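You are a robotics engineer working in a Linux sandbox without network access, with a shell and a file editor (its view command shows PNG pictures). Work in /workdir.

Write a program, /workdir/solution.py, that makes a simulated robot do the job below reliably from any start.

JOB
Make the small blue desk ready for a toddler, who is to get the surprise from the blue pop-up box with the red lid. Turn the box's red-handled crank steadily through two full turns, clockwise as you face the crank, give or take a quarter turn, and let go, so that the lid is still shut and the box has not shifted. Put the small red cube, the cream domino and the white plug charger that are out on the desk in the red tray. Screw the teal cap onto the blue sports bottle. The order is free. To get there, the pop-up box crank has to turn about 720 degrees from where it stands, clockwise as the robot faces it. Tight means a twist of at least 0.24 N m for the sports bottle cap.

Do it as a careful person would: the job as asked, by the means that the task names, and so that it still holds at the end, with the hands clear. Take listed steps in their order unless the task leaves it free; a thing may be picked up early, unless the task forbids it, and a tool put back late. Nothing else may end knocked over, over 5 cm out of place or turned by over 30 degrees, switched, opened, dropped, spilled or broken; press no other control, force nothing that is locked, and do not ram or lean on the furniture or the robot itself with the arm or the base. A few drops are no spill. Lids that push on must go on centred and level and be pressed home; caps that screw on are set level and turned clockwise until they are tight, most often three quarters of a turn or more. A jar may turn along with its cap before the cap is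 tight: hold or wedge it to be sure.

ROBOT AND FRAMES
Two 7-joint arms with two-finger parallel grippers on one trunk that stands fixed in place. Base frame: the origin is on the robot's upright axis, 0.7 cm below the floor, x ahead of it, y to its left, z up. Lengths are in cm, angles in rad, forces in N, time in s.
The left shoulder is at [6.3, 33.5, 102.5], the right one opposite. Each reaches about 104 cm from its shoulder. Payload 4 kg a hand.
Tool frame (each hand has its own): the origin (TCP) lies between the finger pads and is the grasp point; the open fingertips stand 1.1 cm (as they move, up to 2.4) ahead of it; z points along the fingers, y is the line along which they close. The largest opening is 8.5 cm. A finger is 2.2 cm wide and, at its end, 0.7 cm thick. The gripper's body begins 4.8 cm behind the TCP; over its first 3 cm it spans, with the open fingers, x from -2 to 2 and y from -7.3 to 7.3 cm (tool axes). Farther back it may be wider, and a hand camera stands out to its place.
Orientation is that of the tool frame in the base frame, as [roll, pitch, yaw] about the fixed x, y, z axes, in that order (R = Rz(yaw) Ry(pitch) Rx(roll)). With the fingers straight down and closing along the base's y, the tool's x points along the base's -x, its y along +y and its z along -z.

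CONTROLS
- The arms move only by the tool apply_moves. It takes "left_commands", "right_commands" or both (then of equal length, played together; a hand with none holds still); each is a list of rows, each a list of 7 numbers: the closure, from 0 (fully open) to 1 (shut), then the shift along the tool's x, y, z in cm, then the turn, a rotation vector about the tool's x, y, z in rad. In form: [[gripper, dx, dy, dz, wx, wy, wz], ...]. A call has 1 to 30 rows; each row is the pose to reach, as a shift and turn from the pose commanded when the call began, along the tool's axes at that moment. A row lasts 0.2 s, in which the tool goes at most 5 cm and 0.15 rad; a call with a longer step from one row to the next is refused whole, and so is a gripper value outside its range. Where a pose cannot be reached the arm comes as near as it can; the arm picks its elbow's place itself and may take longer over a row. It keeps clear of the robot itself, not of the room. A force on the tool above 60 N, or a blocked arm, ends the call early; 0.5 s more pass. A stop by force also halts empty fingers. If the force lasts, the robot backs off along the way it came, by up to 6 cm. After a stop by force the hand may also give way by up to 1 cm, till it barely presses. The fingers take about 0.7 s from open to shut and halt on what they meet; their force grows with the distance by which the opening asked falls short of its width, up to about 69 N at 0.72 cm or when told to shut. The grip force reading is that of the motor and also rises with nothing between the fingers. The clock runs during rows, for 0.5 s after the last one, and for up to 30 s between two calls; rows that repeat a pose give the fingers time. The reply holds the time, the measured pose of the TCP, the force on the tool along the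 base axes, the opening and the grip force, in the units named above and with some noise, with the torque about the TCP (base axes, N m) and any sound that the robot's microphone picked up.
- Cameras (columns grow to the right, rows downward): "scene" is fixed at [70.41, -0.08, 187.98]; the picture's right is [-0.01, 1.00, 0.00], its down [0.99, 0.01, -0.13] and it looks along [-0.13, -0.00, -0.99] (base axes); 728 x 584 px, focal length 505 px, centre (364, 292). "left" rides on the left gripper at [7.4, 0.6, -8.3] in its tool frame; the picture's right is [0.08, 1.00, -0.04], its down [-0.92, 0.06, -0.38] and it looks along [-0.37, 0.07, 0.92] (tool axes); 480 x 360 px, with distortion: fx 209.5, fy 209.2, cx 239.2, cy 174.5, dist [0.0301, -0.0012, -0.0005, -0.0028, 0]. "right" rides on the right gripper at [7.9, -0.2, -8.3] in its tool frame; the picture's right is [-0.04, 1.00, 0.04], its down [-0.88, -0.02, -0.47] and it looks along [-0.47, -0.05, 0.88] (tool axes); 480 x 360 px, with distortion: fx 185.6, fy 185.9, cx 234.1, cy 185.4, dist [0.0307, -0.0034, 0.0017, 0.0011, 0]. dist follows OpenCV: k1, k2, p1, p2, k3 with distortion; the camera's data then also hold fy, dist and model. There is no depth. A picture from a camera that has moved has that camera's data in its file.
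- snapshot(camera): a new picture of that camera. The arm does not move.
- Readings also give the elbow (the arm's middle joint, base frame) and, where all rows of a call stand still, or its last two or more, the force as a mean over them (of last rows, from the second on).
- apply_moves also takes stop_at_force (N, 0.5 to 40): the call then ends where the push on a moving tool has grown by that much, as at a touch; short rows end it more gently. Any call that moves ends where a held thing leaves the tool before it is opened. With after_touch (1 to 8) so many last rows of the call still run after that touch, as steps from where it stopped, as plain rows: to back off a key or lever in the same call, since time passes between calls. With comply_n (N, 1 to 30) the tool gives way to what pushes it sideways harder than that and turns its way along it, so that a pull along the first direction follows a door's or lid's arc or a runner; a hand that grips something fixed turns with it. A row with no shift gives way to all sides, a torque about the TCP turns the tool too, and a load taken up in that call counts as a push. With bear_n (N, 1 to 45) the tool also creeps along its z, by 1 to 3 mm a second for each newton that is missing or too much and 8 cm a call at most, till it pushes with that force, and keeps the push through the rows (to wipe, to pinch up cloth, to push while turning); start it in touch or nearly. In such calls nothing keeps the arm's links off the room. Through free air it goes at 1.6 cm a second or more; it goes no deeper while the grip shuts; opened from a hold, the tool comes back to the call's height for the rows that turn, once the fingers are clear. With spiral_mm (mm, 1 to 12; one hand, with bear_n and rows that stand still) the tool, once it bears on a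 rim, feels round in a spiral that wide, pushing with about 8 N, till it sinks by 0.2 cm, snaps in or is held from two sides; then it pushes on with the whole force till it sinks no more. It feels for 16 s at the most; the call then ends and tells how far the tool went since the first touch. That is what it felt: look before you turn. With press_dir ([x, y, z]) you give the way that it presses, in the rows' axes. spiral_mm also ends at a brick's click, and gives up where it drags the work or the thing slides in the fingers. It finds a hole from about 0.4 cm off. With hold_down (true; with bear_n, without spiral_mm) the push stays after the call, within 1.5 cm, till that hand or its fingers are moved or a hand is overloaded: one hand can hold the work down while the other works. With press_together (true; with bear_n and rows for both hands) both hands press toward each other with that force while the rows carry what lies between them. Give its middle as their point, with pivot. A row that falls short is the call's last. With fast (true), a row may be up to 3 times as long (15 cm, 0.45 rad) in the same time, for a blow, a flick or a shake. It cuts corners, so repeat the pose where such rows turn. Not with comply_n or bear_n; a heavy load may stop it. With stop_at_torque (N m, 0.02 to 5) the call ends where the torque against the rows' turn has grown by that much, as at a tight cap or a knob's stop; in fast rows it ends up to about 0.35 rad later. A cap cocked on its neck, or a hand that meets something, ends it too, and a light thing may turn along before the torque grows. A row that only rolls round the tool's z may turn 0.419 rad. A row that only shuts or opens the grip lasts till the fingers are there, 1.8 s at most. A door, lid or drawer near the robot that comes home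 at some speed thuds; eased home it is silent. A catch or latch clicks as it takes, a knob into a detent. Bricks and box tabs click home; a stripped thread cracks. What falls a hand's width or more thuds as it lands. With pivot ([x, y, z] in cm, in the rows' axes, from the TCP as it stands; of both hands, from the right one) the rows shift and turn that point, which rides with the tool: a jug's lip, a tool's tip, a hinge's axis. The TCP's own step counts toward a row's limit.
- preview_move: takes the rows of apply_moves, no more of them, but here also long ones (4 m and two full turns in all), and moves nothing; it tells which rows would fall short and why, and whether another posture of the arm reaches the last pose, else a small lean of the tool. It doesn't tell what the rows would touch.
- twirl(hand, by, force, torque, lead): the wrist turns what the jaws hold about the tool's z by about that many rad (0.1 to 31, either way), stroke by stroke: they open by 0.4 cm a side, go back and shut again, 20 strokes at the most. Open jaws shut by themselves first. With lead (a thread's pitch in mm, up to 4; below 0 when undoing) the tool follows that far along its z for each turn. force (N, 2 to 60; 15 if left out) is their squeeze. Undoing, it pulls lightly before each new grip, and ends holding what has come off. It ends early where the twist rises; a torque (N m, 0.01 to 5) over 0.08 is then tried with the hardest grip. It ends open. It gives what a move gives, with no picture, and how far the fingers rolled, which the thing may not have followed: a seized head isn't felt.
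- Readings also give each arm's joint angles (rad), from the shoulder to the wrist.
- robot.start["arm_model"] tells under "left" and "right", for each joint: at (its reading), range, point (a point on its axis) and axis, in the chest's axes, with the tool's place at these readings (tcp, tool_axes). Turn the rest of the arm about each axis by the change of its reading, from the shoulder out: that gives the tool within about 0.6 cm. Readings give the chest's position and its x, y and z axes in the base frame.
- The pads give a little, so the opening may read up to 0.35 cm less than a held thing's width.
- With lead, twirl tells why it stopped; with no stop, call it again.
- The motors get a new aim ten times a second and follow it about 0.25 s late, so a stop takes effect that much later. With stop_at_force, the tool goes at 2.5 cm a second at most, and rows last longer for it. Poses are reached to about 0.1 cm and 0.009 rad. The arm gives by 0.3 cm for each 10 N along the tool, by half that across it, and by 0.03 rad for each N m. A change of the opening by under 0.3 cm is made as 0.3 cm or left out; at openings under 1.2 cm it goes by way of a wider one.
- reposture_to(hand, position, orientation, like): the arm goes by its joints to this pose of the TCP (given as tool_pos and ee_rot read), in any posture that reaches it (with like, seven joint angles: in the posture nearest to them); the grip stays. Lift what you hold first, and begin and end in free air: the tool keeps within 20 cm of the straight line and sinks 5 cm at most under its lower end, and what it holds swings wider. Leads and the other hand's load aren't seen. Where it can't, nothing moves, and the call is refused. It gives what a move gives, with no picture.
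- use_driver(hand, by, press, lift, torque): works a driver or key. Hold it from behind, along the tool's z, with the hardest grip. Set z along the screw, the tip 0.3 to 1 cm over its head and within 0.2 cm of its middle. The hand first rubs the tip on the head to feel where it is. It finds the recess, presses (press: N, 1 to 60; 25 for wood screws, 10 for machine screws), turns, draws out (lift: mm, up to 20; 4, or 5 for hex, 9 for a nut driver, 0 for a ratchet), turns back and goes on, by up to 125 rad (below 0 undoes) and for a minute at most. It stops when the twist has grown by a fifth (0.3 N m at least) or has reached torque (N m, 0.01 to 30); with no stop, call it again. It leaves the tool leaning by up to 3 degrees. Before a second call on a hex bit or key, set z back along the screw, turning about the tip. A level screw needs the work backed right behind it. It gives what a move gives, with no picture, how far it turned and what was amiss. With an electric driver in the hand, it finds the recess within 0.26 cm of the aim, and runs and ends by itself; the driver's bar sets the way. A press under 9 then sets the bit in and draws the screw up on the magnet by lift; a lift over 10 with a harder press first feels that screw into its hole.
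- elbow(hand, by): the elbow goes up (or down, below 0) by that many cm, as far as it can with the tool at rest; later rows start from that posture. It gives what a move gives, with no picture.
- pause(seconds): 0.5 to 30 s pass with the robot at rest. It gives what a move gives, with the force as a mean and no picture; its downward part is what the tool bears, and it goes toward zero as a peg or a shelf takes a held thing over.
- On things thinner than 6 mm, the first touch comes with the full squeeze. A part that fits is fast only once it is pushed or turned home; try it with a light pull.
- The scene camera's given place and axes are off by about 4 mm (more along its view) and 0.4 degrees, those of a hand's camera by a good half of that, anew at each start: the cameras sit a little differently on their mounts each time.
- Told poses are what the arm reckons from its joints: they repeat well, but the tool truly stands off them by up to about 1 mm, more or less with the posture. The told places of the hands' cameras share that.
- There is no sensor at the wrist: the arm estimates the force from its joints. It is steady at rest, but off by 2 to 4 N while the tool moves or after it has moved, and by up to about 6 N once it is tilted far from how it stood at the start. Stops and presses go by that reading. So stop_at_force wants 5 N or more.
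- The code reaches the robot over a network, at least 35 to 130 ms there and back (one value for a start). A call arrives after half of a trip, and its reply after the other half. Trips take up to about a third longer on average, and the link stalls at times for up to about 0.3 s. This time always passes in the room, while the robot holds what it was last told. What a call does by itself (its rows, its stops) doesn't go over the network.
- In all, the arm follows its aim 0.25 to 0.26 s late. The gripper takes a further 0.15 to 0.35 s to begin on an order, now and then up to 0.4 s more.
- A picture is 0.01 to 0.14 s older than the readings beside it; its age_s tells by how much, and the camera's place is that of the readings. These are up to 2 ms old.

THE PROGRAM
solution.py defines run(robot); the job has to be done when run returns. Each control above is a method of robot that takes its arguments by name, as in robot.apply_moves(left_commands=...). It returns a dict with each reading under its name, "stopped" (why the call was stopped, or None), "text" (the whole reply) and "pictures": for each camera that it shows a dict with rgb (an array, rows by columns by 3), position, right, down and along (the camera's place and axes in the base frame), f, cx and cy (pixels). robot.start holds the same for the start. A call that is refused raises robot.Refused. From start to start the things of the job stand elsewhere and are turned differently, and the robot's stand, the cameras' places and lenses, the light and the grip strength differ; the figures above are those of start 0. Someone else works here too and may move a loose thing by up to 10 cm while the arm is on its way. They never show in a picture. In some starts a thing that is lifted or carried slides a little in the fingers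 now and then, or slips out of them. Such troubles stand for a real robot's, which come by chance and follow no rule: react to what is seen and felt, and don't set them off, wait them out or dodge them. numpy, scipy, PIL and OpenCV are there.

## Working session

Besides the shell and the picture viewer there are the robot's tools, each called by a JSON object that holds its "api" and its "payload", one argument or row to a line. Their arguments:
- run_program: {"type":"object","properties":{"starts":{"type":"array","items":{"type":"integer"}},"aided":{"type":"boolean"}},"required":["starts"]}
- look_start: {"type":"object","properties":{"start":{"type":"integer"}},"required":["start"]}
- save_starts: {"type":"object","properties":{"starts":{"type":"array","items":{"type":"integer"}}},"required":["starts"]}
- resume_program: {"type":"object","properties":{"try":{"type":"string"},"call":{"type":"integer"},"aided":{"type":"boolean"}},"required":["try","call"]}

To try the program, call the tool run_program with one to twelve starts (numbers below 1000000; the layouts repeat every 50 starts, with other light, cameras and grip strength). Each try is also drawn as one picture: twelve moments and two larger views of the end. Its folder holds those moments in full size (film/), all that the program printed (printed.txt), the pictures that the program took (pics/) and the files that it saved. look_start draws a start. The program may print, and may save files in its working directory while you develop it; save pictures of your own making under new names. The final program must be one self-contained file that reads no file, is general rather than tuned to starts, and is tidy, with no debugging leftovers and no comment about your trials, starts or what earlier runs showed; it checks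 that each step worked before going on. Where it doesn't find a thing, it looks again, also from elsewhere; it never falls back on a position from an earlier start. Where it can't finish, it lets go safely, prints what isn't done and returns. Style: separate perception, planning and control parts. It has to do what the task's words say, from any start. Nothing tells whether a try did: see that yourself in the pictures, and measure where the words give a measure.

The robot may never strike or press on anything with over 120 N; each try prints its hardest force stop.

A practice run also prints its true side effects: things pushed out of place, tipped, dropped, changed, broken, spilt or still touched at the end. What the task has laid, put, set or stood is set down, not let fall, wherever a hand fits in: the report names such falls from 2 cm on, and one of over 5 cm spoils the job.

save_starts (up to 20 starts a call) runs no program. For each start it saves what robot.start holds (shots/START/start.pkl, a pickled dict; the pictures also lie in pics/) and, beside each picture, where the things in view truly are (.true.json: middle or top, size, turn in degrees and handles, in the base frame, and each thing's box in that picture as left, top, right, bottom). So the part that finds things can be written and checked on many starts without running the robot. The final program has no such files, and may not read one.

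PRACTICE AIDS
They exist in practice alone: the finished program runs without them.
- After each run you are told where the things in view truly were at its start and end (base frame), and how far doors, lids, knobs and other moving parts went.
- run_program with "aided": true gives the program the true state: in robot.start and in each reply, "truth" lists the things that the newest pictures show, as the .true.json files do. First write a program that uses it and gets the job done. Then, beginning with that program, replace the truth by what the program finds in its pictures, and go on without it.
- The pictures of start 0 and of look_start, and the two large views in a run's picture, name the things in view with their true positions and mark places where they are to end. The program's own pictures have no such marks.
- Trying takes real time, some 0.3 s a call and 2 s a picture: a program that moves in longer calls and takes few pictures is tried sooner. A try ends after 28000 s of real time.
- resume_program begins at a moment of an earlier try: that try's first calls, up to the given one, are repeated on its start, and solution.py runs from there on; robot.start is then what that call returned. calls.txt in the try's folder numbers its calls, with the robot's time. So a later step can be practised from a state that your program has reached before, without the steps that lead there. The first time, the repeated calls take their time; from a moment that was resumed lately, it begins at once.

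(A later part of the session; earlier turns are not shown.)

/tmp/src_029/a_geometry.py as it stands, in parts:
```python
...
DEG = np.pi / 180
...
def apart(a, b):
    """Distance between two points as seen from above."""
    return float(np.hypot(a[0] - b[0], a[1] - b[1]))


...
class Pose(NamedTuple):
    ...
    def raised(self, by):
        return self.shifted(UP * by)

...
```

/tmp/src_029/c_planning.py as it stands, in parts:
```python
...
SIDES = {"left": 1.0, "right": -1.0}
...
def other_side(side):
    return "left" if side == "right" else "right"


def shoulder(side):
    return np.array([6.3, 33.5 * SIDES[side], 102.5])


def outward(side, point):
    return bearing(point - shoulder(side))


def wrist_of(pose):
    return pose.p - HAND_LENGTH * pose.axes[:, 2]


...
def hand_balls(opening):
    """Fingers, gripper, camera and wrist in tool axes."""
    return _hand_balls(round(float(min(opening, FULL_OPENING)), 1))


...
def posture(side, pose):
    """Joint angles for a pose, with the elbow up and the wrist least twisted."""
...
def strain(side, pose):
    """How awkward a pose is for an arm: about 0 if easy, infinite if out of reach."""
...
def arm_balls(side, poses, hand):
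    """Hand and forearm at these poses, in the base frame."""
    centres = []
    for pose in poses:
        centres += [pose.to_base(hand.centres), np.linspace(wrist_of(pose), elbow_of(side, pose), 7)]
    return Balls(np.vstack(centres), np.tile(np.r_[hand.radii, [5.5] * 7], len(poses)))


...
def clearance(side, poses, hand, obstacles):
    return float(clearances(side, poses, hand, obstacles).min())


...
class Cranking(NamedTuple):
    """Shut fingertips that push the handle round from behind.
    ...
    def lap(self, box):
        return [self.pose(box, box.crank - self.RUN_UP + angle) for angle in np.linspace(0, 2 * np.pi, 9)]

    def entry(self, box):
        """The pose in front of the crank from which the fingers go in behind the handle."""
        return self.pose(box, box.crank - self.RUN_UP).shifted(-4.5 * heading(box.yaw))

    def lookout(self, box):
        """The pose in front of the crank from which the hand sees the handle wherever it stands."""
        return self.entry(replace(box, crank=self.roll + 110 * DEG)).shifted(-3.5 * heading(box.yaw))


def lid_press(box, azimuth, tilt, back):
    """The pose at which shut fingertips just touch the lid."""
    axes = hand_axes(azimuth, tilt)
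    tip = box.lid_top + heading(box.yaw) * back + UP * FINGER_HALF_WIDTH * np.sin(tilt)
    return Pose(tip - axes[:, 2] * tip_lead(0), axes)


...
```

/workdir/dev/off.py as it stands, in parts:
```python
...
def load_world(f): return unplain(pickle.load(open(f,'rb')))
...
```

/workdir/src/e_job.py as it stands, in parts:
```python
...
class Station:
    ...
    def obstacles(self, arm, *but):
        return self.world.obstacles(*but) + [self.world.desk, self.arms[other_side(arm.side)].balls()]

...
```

```bash
cd /workdir && sed -n 636,750p src/c_planning.py; cat dev/mc.py dev/mc2.py
```

```text
    """Plans for capping the bottle, best first; a bottle on which the cap lies loose stays where it is."""
    grasps = {side: None if is_engaged else cap_grasps(world, side) for side in SIDES}
    least = {side: 0 if is_engaged else min((cost for cost, _ in grasps[side]), default=np.inf) for side in SIDES}
    tracks = bottle_tracks(world)[:1 if world.is_capped and not is_engaged else None]
    options, best = [], np.inf
    for (length, track), side in product(tracks, SIDES):
        cost = 2 + length / 12 if length else 0
        if cost + least[side] + 1.2 < best and len(options) < 12:
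            moved = replace(world)
            moved.stand_bottle(world.bottle.standing_at(track[-1]))
            plans = [(cost + more, plan) for more, plan in capping_plans(moved, side, grasps[side])]
            if plans and (not length or bottle_carries(world, track)):
                options += plans
                best = min(total for total, _ in options)
    return cheapest_first(options)


# --- The crank ---------------------------------------------------------------

class Cranking(NamedTuple):
    """Shut fingertips that push the handle round from behind.

    The handle doesn't spin on its arm, so a grip on it would drag the box along.
    The fingers keep their attitude: slant is their angle to the shaft, and roll
    turns the plane of that slant about the shaft, away from upright.
    """
    side: str
    slant: float
    roll: float
    RUN_UP, PACE = 30 * DEG, 9 * DEG

    def pose(self, box, angle):
        """Where the hand is when its fingertips have pushed the crank to angle."""
        shaft = heading(box.yaw)
        rolled = turn_about(shaft, self.roll)
        up = rolled @ UP
        right = np.cross(shaft, up)
        sin, cos = np.sin(self.slant), np.cos(self.slant)
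        length = box.HANDLE_LENGTH * box.edge
        overlap = 0.75 * length
        # Seen along the shaft, the part of the fingers beside the handle is a rectangle.
        low = -tip_lead(0) * sin - FINGER_HALF_WIDTH * cos
        high = -tip_lead(0) * sin + FINGER_HALF_WIDTH * cos + overlap * sin / cos
        half = FINGER_THICKNESS
        corners = np.array([(half, low), (-half, low), (-half, high), (half, high), (half, low)])
        # In each quarter turn the handle rolls round one corner and slides along the next side.
        own = (angle - self.roll) % (2 * np.pi)
        quarter = min(int(own / (np.pi / 2)), 3)
        share = own / (np.pi / 2) - quarter
        normal = (quarter + min(1, 2 * share)) * np.pi / 2
        touch = corners[quarter] + max(0, 2 * share - 1) * (corners[quarter + 1] - corners[quarter])
        across = (box.THROW * box.edge * np.array([np.sin(own), np.cos(own)]) - touch
                  - box.HANDLE_RADIUS * box.edge * np.array([np.cos(normal), -np.sin(normal)]))
        depth = overlap - length / 2 - tip_lead(0) * cos - FINGER_HALF_WIDTH * sin
        return Pose(box.hub + shaft * depth + right * across[0] + up * across[1],
                    rolled @ hand_axes(box.yaw, np.pi / 2 - self.slant))

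    def run(self, start, goal):
        """The angles for the rows of one call; short of the goal it ends where the fingers don't hide the handle."""
        angles = start + self.PACE * np.arange(1, 31)
        if angles[-1] >= goal:
            return np.append(angles[angles < goal], goal)
        return angles[:np.flatnonzero(np.sin(angles - self.roll) < 0)[-1] + 1]

    def lap(self, box):
        return [self.pose(box, box.crank - self.RUN_UP + angle) for angle in np.linspace(0, 2 * np.pi, 9)]

    def entry(self, box):
        """The pose in front of the crank from which the fingers go in behind the handle."""
        return self.pose(box, box.crank - self.RUN_UP).shifted(-4.5 * heading(box.yaw))

    def lookout(self, box):
        """The pose in front of the crank from which the hand sees the handle wherever it stands."""
        return self.entry(replace(box, crank=self.roll + 110 * DEG)).shifted(-3.5 * heading(box.yaw))


def lid_press(box, azimuth, tilt, back):
    """The pose at which shut fingertips just touch the lid."""
    axes = hand_axes(azimuth, tilt)
    tip = box.lid_top + heading(box.yaw) * back + UP * FINGER_HALF_WIDTH * np.sin(tilt)
    return Pose(tip - axes[:, 2] * tip_lead(0), axes)


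def plan_cranking(world):
    """Ways to crank with one hand, each with the other's (azimuth, tilt, back) on the lid."""
    box, shut = world.box, hand_balls(0)
    obstacles = world.obstacles("box")
    options = []
    for side, slant, roll in product(SIDES, (30 * DEG, 38 * DEG), np.arange(-50, 51, 25) * DEG):
        cranking = Cranking(side, slant, roll)
        way = [cranking.lookout(box), cranking.entry(box)] + cranking.lap(box)
        effort = max(strain(side, pose) for pose in way)
        if not np.isfinite(effort):
            continue
        gap = clearance(side, way, shut, obstacles + [box.body, box.latch])
        if gap < 0.8 or clearance(side, way, shut, [world.desk]) < 0.4:
            continue
        swept, holder, presses = arm_balls(side, way, shut), other_side(side), []
        for swing, tilt, back in product(np.arange(-60, 61, 30) * DEG, np.arange(0, 46, 15) * DEG, (0, 2.5)):
            press = (outward(holder, box.lid_top) + swing, tilt, back)
            poses = [lid_press(box, *press).raised(z) for z in (0, 5)]
            more = max(strain(holder, pose) for pose in poses)
            if np.isfinite(more):
                room = clearance(holder, poses, shut, obstacles + [swept])
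                if room > 1.5:
                    presses.append((more + tilt + 0.1 * back + 0.4 * max(0, 6 - room), press))
        for more, press in sorted(presses)[:2]:
            cost = effort + more + 2 * slant + 0.5 * abs(roll) + max(0, 1.5 - gap)
            options.append((cost, (cranking, press)))
    return cheapest_first(options)


exec(open('/workdir/dev/off.py').read())
from multiprocessing import Pool
F=sorted(glob.glob('worlds/*.pkl'))
def make(k):
    rng=np.random.default_rng(k); w=load_world(F[k%len(F)]); n=ITEM_NAMES[rng.choice(3,p=(.2,.25,.55))]
    w.items={n:w.items[n]}; it=w.items[n]; obs=[w.box.body,w.tray.outer]+w.clutter+w.bottle.solids()+w.cap.solids()
    while True:
        foot=w.box.body.to_base((rng.uniform(-4,16),rng.uniform(-13,17),0)); foot[2]=w.level
        s=Solid(foot,it.whole.size,rng.uniform(0,6.28))
        if min(o.flat_distance(s.skin()).min() for o in obs)>1.15 and w.desk.flat_distance(s.skin()).max()<-2 and w.box.body.flat_distance(s.skin()).min()<7: break
    w.items[n]=it.lying_as(s); return w,w.items[n]
def one(k):
    w,it=make(k); t=time.time(); G=item_grasps(w,it); g=useful_grasps(w,it,G,tray_spots(w,it,True)); how='tray'
    if not g: how='desk' if useful_grasps(w,it,G,desk_spots(w,it)) else 'NONE'
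    if how=='NONE' and 'plan_pushes' in globals(): how='push' if plan_pushes(w,it) else 'NONE'
    return k,how,it.name,w.box.body.to_own(it.body.foot)[:2].round(1),round(w.box.body.flat_distance(it.whole.skin()).min(),1),round(w.tray.outer.flat_distance(it.whole.skin()).min(),1),round(wrap(it.body.yaw-w.box.yaw)/DEG),round(time.time()-t,1)
if __name__=='__main__':
    R=Pool(2).map(one,range(int(sys.argv[1])))
    import collections; print(collections.Counter((r[1],r[2]) for r in R),max(r[-1] for r in R))
    for r in [r for r in R if r[1]=='NONE'][:25]: print(*r)
exec(open('/workdir/dev/off.py').read())
from multiprocessing import Pool
F=sorted(glob.glob('worlds/*.pkl'))
def make(k):
    rng=np.random.default_rng(k); w=load_world(F[k%len(F)]); w.items={}
    d=at_height((rng.uniform(52,66),rng.uniform(-35,21)),0)-at_height(w.box.lid_top,0)
    w.box.lid_top=w.box.lid_top+d; w.cap.foot=w.cap.foot+d
    for s in [w.desk,w.tray.outer]+w.clutter: s.foot=s.foot+d
    r=w.bottle.height*.155; D,W,_=w.desk.size; anywhere=rng.random()<.15
    while True:
        p=w.desk.to_base((rng.uniform(-.35 if anywhere else -.2,.42)*D,rng.uniform(-.46,.1 if anywhere else -.08)*W,w.level))
        if min(o.flat_distance(p) for o in [w.box.body,w.tray.outer]+w.clutter+w.cap.solids())>r+1.3 and w.desk.flat_distance(p)<-r-.5: break
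    w.bottle=w.bottle.standing_at(p)
    if rng.random()<.25:
        while True:
            p=w.cap.foot+heading(rng.uniform(0,6.3))*rng.uniform(3,10)
            if min(o.flat_distance(p) for o in [w.box.body]+w.bottle.solids())>w.cap.width*.5+1.3 and w.desk.flat_distance(p)<-4: break
        w.cap.foot=p; w.cap.yaw+=rng.uniform(-.5,.5)
    return w
tl=lambda p:'%d/%d'%(p.azimuth/DEG,round(p.tilt/DEG))
def one(k):
    w=make(k); t=time.time(); P=plan_capping(w,False); t=time.time()-t
    how='NONE' if not P else P[0].side+('+carry' if apart(P[0].place,w.bottle.foot)>1 else '')+'+capfirst'*P[0].is_cap_first
    return k,how,'box',w.box.body.foot.round(),'bot',w.box.body.to_own(w.bottle.foot)[:2].round(),w.bottle.foot[:2].round(),'cap',w.box.body.to_own(w.cap.foot)[:2].round(),[len(cap_grasps(w,s)) for s in SIDES] if not P else '',round(t,1)
if __name__=='__main__':
    R=Pool(2).map(one,eval(sys.argv[1]),1)
    import collections; print(collections.Counter(r[1] for r in R),max(r[-1] for r in R))
    for r in [r for r in R if r[1]=='NONE'][:40]: print(*r)
```

```bash
cd /workdir && cat > /tmp/c1.py <<'E'
exec(open('/workdir/dev/off.py').read())
for run in ('031_start33','031_start35','031_start32'):
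    world=load_world(sorted(glob.glob(f'runs/{run}/world*.pkl'))[-1]); box,shut=world.box,hand_balls(0); obstacles=world.obstacles('box'); print(run,box)
    for side, slant, roll in product(SIDES, (30 * DEG, 38 * DEG,46*DEG), np.arange(-50, 51, 25) * DEG):
        c = Cranking(side, slant, roll); way = [c.lookout(box), c.entry(box)] + c.lap(box)
        st=[strain(side,p) for p in way]
        sp=[np.linalg.norm(wrist_of(p)-shoulder(side)) for p in way]; tr=[min(apart(wrist_of(p),shoulder(s)) for s in SIDES) for p in way]
        J=np.abs([posture(side,p)[4:] for p in way]).max(axis=0)
        s=f'{side} {slant/DEG:.0f} {roll/DEG:.0f} strain {st[0]:.1f} {st[1]:.1f} {max(st[2:]):.1f} span {min(sp):.0f} trunk {min(tr):.0f} J {J} gap {clearance(side, way, shut, obstacles + [box.body, box.latch]):.1f} desk {clearance(side, way, shut, [world.desk]):.1f}'
        if np.isfinite(max(st)):
            swept, holder = arm_balls(side, way, shut), other_side(side); R=[]
            for swing, tilt, back in product(np.arange(-60, 61, 30) * DEG, np.arange(0, 46, 15) * DEG, (0, 2.5)):
                poses = [lid_press(box, outward(holder, box.lid_top) + swing, tilt, back).raised(z) for z in (0, 5)]
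                if np.isfinite(max(strain(holder, pose) for pose in poses)): R.append((clearance(holder, poses, shut, obstacles),clearance(holder, poses, shut, [swept])))
            s+=' press %s'%(np.array(max(R,key=min)) if R else None)
        print('  ',s)
E
python3 /tmp/c1.py; python3 - <<'E'
import pickle,glob
s=pickle.load(open(sorted(glob.glob('/workdir/shots/*/start.pkl'))[0],'rb'))
for j in s['arm_model']['right'].items(): print(j)
E
```

```text
031_start33 PopUpBox(lid_top=array([ 61.57, -17.42,  78.49]), edge=np.float64(12.157668119248397), yaw=np.float64(-0.10180016452481125), crank=np.float64(-0.013900089705410386))
   left 30 -50 strain 0.2 0.2 0.2 span 38 trunk 34 J [0.73 1.4  1.05] gap 2.2 desk 0.3 press [7.15 7.02]
   left 30 -25 strain 0.1 0.1 0.1 span 41 trunk 27 J [1.08 1.07 0.46] gap 2.2 desk -0.2 press [7.15 6.43]
   left 30 0 strain 0.8 0.2 0.3 span 47 trunk 19 J [1.54 0.98 0.57] gap 2.2 desk -0.4 press [6.43 5.9 ]
   left 30 25 strain inf 0.6 1.0 span 53 trunk 13 J [1.84 1.18 1.25] gap 2.2 desk 0.1
   left 30 50 strain inf 1.2 1.7 span 59 trunk 9 J [1.39 1.46 1.68] gap 2.2 desk 0.9
   left 38 -50 strain 0.2 0.1 0.1 span 36 trunk 33 J [0.5  1.34 1.06] gap 2.2 desk 0.1 press [6.67 6.8 ]
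   left 38 -25 strain 0.1 0.1 0.1 span 40 trunk 30 J [0.98 0.9  0.47] gap 2.2 desk -0.4 press [5.51 5.76]
   left 38 0 strain 0.7 0.2 0.2 span 47 trunk 21 J [1.65 0.84 0.75] gap 2.2 desk -0.5 press [5.31 5.35]
   left 38 25 strain inf 0.6 0.9 span 55 trunk 13 J [1.85 1.15 1.82] gap 2.2 desk -0.0
   left 38 50 strain inf 1.1 2.1 span 62 trunk 10 J [1.23 1.53 1.52] gap 2.2 desk 0.8
   left 46 -50 strain 0.1 0.1 0.1 span 35 trunk 33 J [0.26 1.24 1.07] gap 2.2 desk -0.1 press [6.43 6.45]
   left 46 -25 strain 0.1 0.1 0.1 span 40 trunk 32 J [0.88 0.72 0.49] gap 2.2 desk -0.4 press [5.18 6.09]
   left 46 0 strain 0.5 0.2 0.3 span 48 trunk 22 J [1.85 0.73 1.01] gap 2.2 desk -0.4 press [4.46 4.52]
   left 46 25 strain inf 0.6 0.5 span 56 trunk 15 J [1.18 1.16 1.81] gap 2.2 desk -0.3
   left 46 50 strain inf 0.9 inf span 64 trunk 13 J [1.08 1.71 1.36] gap 2.2 desk 0.6
   right 30 -50 strain 0.3 0.3 0.3 span 38 trunk 34 J [1.72 1.27 1.  ] gap 2.2 desk 0.3 press [ 8.33 10.35]
   right 30 -25 strain 0.8 0.2 0.3 span 30 trunk 27 J [1.42 1.24 0.42] gap 2.2 desk -0.2 press [ 8.33 10.24]
   right 30 0 strain inf 0.8 inf span 22 trunk 19 J [1.   1.45 0.67] gap 2.2 desk -0.4
   right 30 25 strain inf inf inf span 19 trunk 13 J [0.71 2.06 1.25] gap 2.2 desk 0.1
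   right 30 50 strain inf inf inf span 23 trunk 9 J [0.5  2.59 1.36] gap 2.2 desk 0.9
   right 38 -50 strain 0.3 0.3 0.3 span 40 trunk 33 J [1.85 1.2  1.19] gap 2.2 desk 0.1 press [8.33 8.91]
   right 38 -25 strain 0.6 0.2 0.2 span 31 trunk 30 J [1.52 1.06 0.63] gap 2.2 desk -0.4 press [8.33 8.72]
   right 38 0 strain inf 0.8 inf span 22 trunk 21 J [0.93 1.26 0.52] gap 2.2 desk -0.5
   right 38 25 strain inf inf inf span 17 trunk 13 J [0.48 2.07 0.96] gap 2.2 desk -0.0
   right 38 50 strain inf inf inf span 21 trunk 10 J [0.5  2.41 1.1 ] gap 2.2 desk 0.8
   right 46 -50 strain 0.7 0.5 0.5 span 43 trunk 33 J [1.85 1.19 1.95] gap 2.2 desk -0.1 press [8.33 7.09]
   right 46 -25 strain 0.3 0.2 0.3 span 32 trunk 32 J [1.68 0.89 0.88] gap 2.2 desk -0.4 press [8.33 6.94]
   right 46 0 strain inf 0.7 1.1 span 23 trunk 22 J [0.9  1.03 0.36] gap 2.2 desk -0.4
   right 46 25 strain inf inf inf span 17 trunk 15 J [0.27 1.84 0.75] gap 2.2 desk -0.3
   right 46 50 strain inf inf inf span 21 trunk 13 J [0.71 2.02 0.89] gap 2.2 desk 0.6
031_start35 PopUpBox(lid_top=array([ 56.51, -12.92,  81.7 ]), edge=np.float64(12.507179590755205), yaw=np.float64(-0.00143952022205704), crank=np.float64(-0.017109613569224358))
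   left 30 -50 strain 0.2 0.2 0.2 span 34 trunk 31 J [1.01 1.42 1.14] gap 2.3 desk 0.0 press [18.21 10.28]
   left 30 -25 strain 0.2 0.2 0.2 span 38 trunk 26 J [1.34 1.11 0.51] gap 2.3 desk -0.5 press [15.27 10.14]
   left 30 0 strain 1.1 0.2 0.7 span 45 trunk 17 J [1.74 1.07 0.55] gap 2.3 desk -0.7 press [15.27 10.1 ]
   left 30 25 strain inf 0.9 inf span 51 trunk 10 J [1.98 1.28 1.2 ] gap 2.3 desk -0.1
   left 30 50 strain inf inf inf span 57 trunk 5 J [1.25 1.56 1.72] gap 2.3 desk 0.7
   left 38 -50 strain 0.2 0.6 0.2 span 31 trunk 29 J [0.79 1.4  1.16] gap 2.3 desk -0.2 press [17.68 10.33]
   left 38 -25 strain 0.2 0.1 0.1 span 36 trunk 28 J [1.25 0.97 0.52] gap 2.3 desk -0.7 press [15.27 10.16]
   left 38 0 strain 1.0 0.2 0.5 span 45 trunk 18 J [1.83 0.94 0.71] gap 2.3 desk -0.9 press [15.27  9.65]
   left 38 25 strain inf 0.9 1.4 span 52 trunk 10 J [1.98 1.26 1.86] gap 2.3 desk -0.3
   left 38 50 strain inf inf inf span 59 trunk 7 J [1.11 1.63 1.58] gap 2.3 desk 0.5
   left 46 -50 strain 0.5 0.9 0.5 span 29 trunk 28 J [0.54 1.35 1.15] gap 2.3 desk -0.4 press [15.34 10.17]
   left 46 -25 strain 0.1 0.1 0.1 span 36 trunk 30 J [1.16 0.81 0.54] gap 2.3 desk -0.8 press [15.27  8.47]
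   left 46 0 strain 0.9 0.2 0.3 span 45 trunk 19 J [1.97 0.83 0.93] gap 2.3 desk -0.8 press [15.27  7.84]
   left 46 25 strain inf 1.1 1.0 span 54 trunk 11 J [1.09 1.26 1.88] gap 2.3 desk -0.5
   left 46 50 strain inf inf 2.6 span 62 trunk 10 J [0.98 1.74 1.45] gap 2.3 desk 0.3
   right 30 -50 strain 0.3 0.3 0.3 span 35 trunk 31 J [1.81 1.25 0.97] gap 2.3 desk 0.0 press [18.   10.79]
   right 30 -25 strain 1.4 0.2 1.0 span 27 trunk 26 J [1.51 1.24 0.4 ] gap 2.3 desk -0.5 press [18.   10.74]
   right 30 0 strain inf 1.4 inf span 19 trunk 17 J [1.09 1.48 0.78] gap 2.3 desk -0.7
   right 30 25 strain inf inf inf span 15 trunk 10 J [0.95 2.08 1.63] gap 2.3 desk -0.1
   right 30 50 strain inf inf inf span 18 trunk 5 J [0.9  2.75 1.91] gap 2.3 desk 0.7
   right 38 -50 strain 0.3 0.3 0.3 span 38 trunk 29 J [1.93 1.21 1.17] gap 2.3 desk -0.2 press [18.    9.95]
   right 38 -25 strain 1.2 0.2 0.7 span 28 trunk 28 J [1.61 1.06 0.62] gap 2.3 desk -0.7 press [18.    9.72]
   right 38 0 strain inf inf inf span 19 trunk 18 J [1.02 1.28 0.61] gap 2.3 desk -0.9
   right 38 25 strain inf inf inf span 13 trunk 10 J [0.65 2.35 1.34] gap 2.3 desk -0.3
   right 38 50 strain inf inf inf span 17 trunk 7 J [0.88 2.64 1.25] gap 2.3 desk 0.5
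   right 46 -50 strain 0.7 0.5 0.5 span 40 trunk 28 J [1.89 1.2  1.95] gap 2.3 desk -0.4 press [18.    8.11]
   right 46 -25 strain 0.8 0.3 0.4 span 30 trunk 30 J [1.76 0.89 0.88] gap 2.3 desk -0.8 press [18.    7.93]
   right 46 0 strain inf 1.3 inf span 19 trunk 19 J [0.99 1.03 0.4 ] gap 2.3 desk -0.8
   right 46 25 strain inf inf inf span 12 trunk 11 J [0.34 2.2  0.81] gap 2.3 desk -0.5
   right 46 50 strain inf inf inf span 16 trunk 10 J [0.91 2.13 0.9 ] gap 2.3 desk 0.3
031_start32 PopUpBox(lid_top=array([ 60.7 , -12.37,  80.15]), edge=np.float64(12.242247767226582), yaw=np.float64(0.07463048102535486), crank=np.float64(0.20309624783644548))
   left 30 -50 strain 0.2 0.2 0.2 span 38 trunk 31 J [1.02 1.34 1.04] gap 2.2 desk 0.4 press [17.69  9.95]
   left 30 -25 strain 0.2 0.2 0.1 span 42 trunk 24 J [1.37 1.06 0.42] gap 2.2 desk 0.1 press [14.82  9.94]
   left 30 0 strain 1.2 0.2 0.5 span 49 trunk 17 J [1.78 1.08 0.64] gap 2.2 desk -0.1 press [14.71  9.88]
   left 30 25 strain inf 0.9 1.2 span 55 trunk 11 J [1.9  1.32 1.91] gap 2.2 desk -0.1
   left 30 50 strain inf inf 1.9 span 61 trunk 10 J [1.23 1.62 1.61] gap 2.2 desk 1.1
   left 38 -50 strain 0.2 0.2 0.2 span 35 trunk 33 J [0.81 1.3  1.08] gap 2.2 desk 0.3 press [17.69  9.99]
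   left 38 -25 strain 0.1 0.1 0.1 span 40 trunk 26 J [1.3  0.92 0.44] gap 2.2 desk -0.1 press [14.71  9.93]
   left 38 0 strain 1.0 0.2 0.3 span 49 trunk 18 J [1.88 0.96 0.8 ] gap 2.2 desk -0.4 press [14.71  9.23]
   left 38 25 strain inf 1.2 0.8 span 57 trunk 13 J [1.94 1.31 1.94] gap 2.2 desk -0.3
   left 38 50 strain inf 1.2 inf span 64 trunk 13 J [1.09 1.73 1.47] gap 2.2 desk 1.0
   left 46 -50 strain 0.2 0.2 0.1 span 33 trunk 32 J [0.57 1.23 1.11] gap 2.2 desk 0.1 press [14.71  9.95]
   left 46 -25 strain 0.1 0.1 0.1 span 40 trunk 29 J [1.23 0.76 0.46] gap 2.2 desk -0.4 press [14.71  8.28]
   left 46 0 strain 0.7 0.3 0.3 span 49 trunk 20 J [2.02 0.86 1.02] gap 2.2 desk -0.7 press [14.71  7.39]
   left 46 25 strain inf 0.8 0.5 span 58 trunk 16 J [1.03 1.32 1.8 ] gap 2.2 desk -0.6
   left 46 50 strain inf 0.8 inf span 66 trunk 16 J [1.01 1.92 1.34] gap 2.2 desk 0.9
   right 30 -50 strain 0.2 0.2 0.2 span 34 trunk 31 J [1.57 1.32 0.9 ] gap 2.2 desk 0.4 press [16.62 10.56]
   right 30 -25 strain inf 0.4 0.9 span 26 trunk 24 J [1.25 1.33 0.36] gap 2.2 desk 0.1
   right 30 0 strain inf inf inf span 19 trunk 17 J [0.83 1.65 0.67] gap 2.2 desk -0.1
   right 30 25 strain inf inf inf span 17 trunk 11 J [0.49 2.37 0.89] gap 2.2 desk -0.1
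   right 30 50 strain inf inf inf span 22 trunk 10 J [0.62 2.45 1.08] gap 2.2 desk 1.1
   right 38 -50 strain 0.3 0.3 0.3 span 36 trunk 33 J [1.71 1.19 1.11] gap 2.2 desk 0.3 press [16.62  9.94]
   right 38 -25 strain 1.3 0.2 0.5 span 27 trunk 26 J [1.36 1.12 0.58] gap 2.2 desk -0.1 press [16.62  9.81]
   right 38 0 strain inf inf inf span 19 trunk 18 J [0.76 1.42 0.48] gap 2.2 desk -0.4
   right 38 25 strain inf inf inf span 16 trunk 13 J [0.26 2.16 0.72] gap 2.2 desk -0.3
   right 38 50 strain inf inf inf span 21 trunk 13 J [0.8  2.06 0.84] gap 2.2 desk 1.0
   right 46 -50 strain 0.3 0.3 0.5 span 39 trunk 32 J [1.88 1.14 1.81] gap 2.2 desk 0.1 press [16.62  8.18]
   right 46 -25 strain 0.9 0.2 0.2 span 29 trunk 29 J [1.53 0.92 0.85] gap 2.2 desk -0.4 press [16.62  8.04]
   right 46 0 strain inf 1.2 1.3 span 20 trunk 20 J [0.73 1.1  0.29] gap 2.2 desk -0.7
   right 46 25 strain inf inf inf span 17 trunk 16 J [0.24 1.73 0.63] gap 2.2 desk -0.6
   right 46 50 strain inf inf inf span 22 trunk 16 J [0.85 1.76 0.8 ] gap 2.2 desk 0.9
('at', [0.58835, 0.19635, -0.11205, 1.30498, 0.02164, 1.64026, 2.4459])
('range', [[-3.05433, 3.05433], [-2.19911, 2.19911], [-3.05433, 3.05433], [0.03491, 2.53073], [-3.05433, 3.05433], [-2.04204, 2.04204], [-3.05433, 3.05433]])
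('point', [[6.0, -33.0, -12.84], [6.3, -33.45, 0.0], [10.07, -31.7, 20.63], [13.07, -28.93, 41.28], [28.61, -15.1, 42.77], [36.7, -8.31, 43.51], [36.7, -8.28, 26.77]])
('axis', [[0.0, 0.0, 1.0], [-0.555, 0.8318, 0.0], [-0.1623, -0.1083, -0.9808], [-0.6428, 0.7658, 0.0218], [-0.765, -0.6401, -0.0706], [-0.6417, 0.7669, 0.0003], [-0.0007, -0.0009, 1.0]])
('slides', [False, False, False, False, False, False, False])
('tcp', [36.71, -8.27, 12.56])
('tool_axes', [[-1.0, -0.0011, -0.0007], [-0.0011, 1.0, 0.0009], [0.0007, 0.0009, -1.0]])
```

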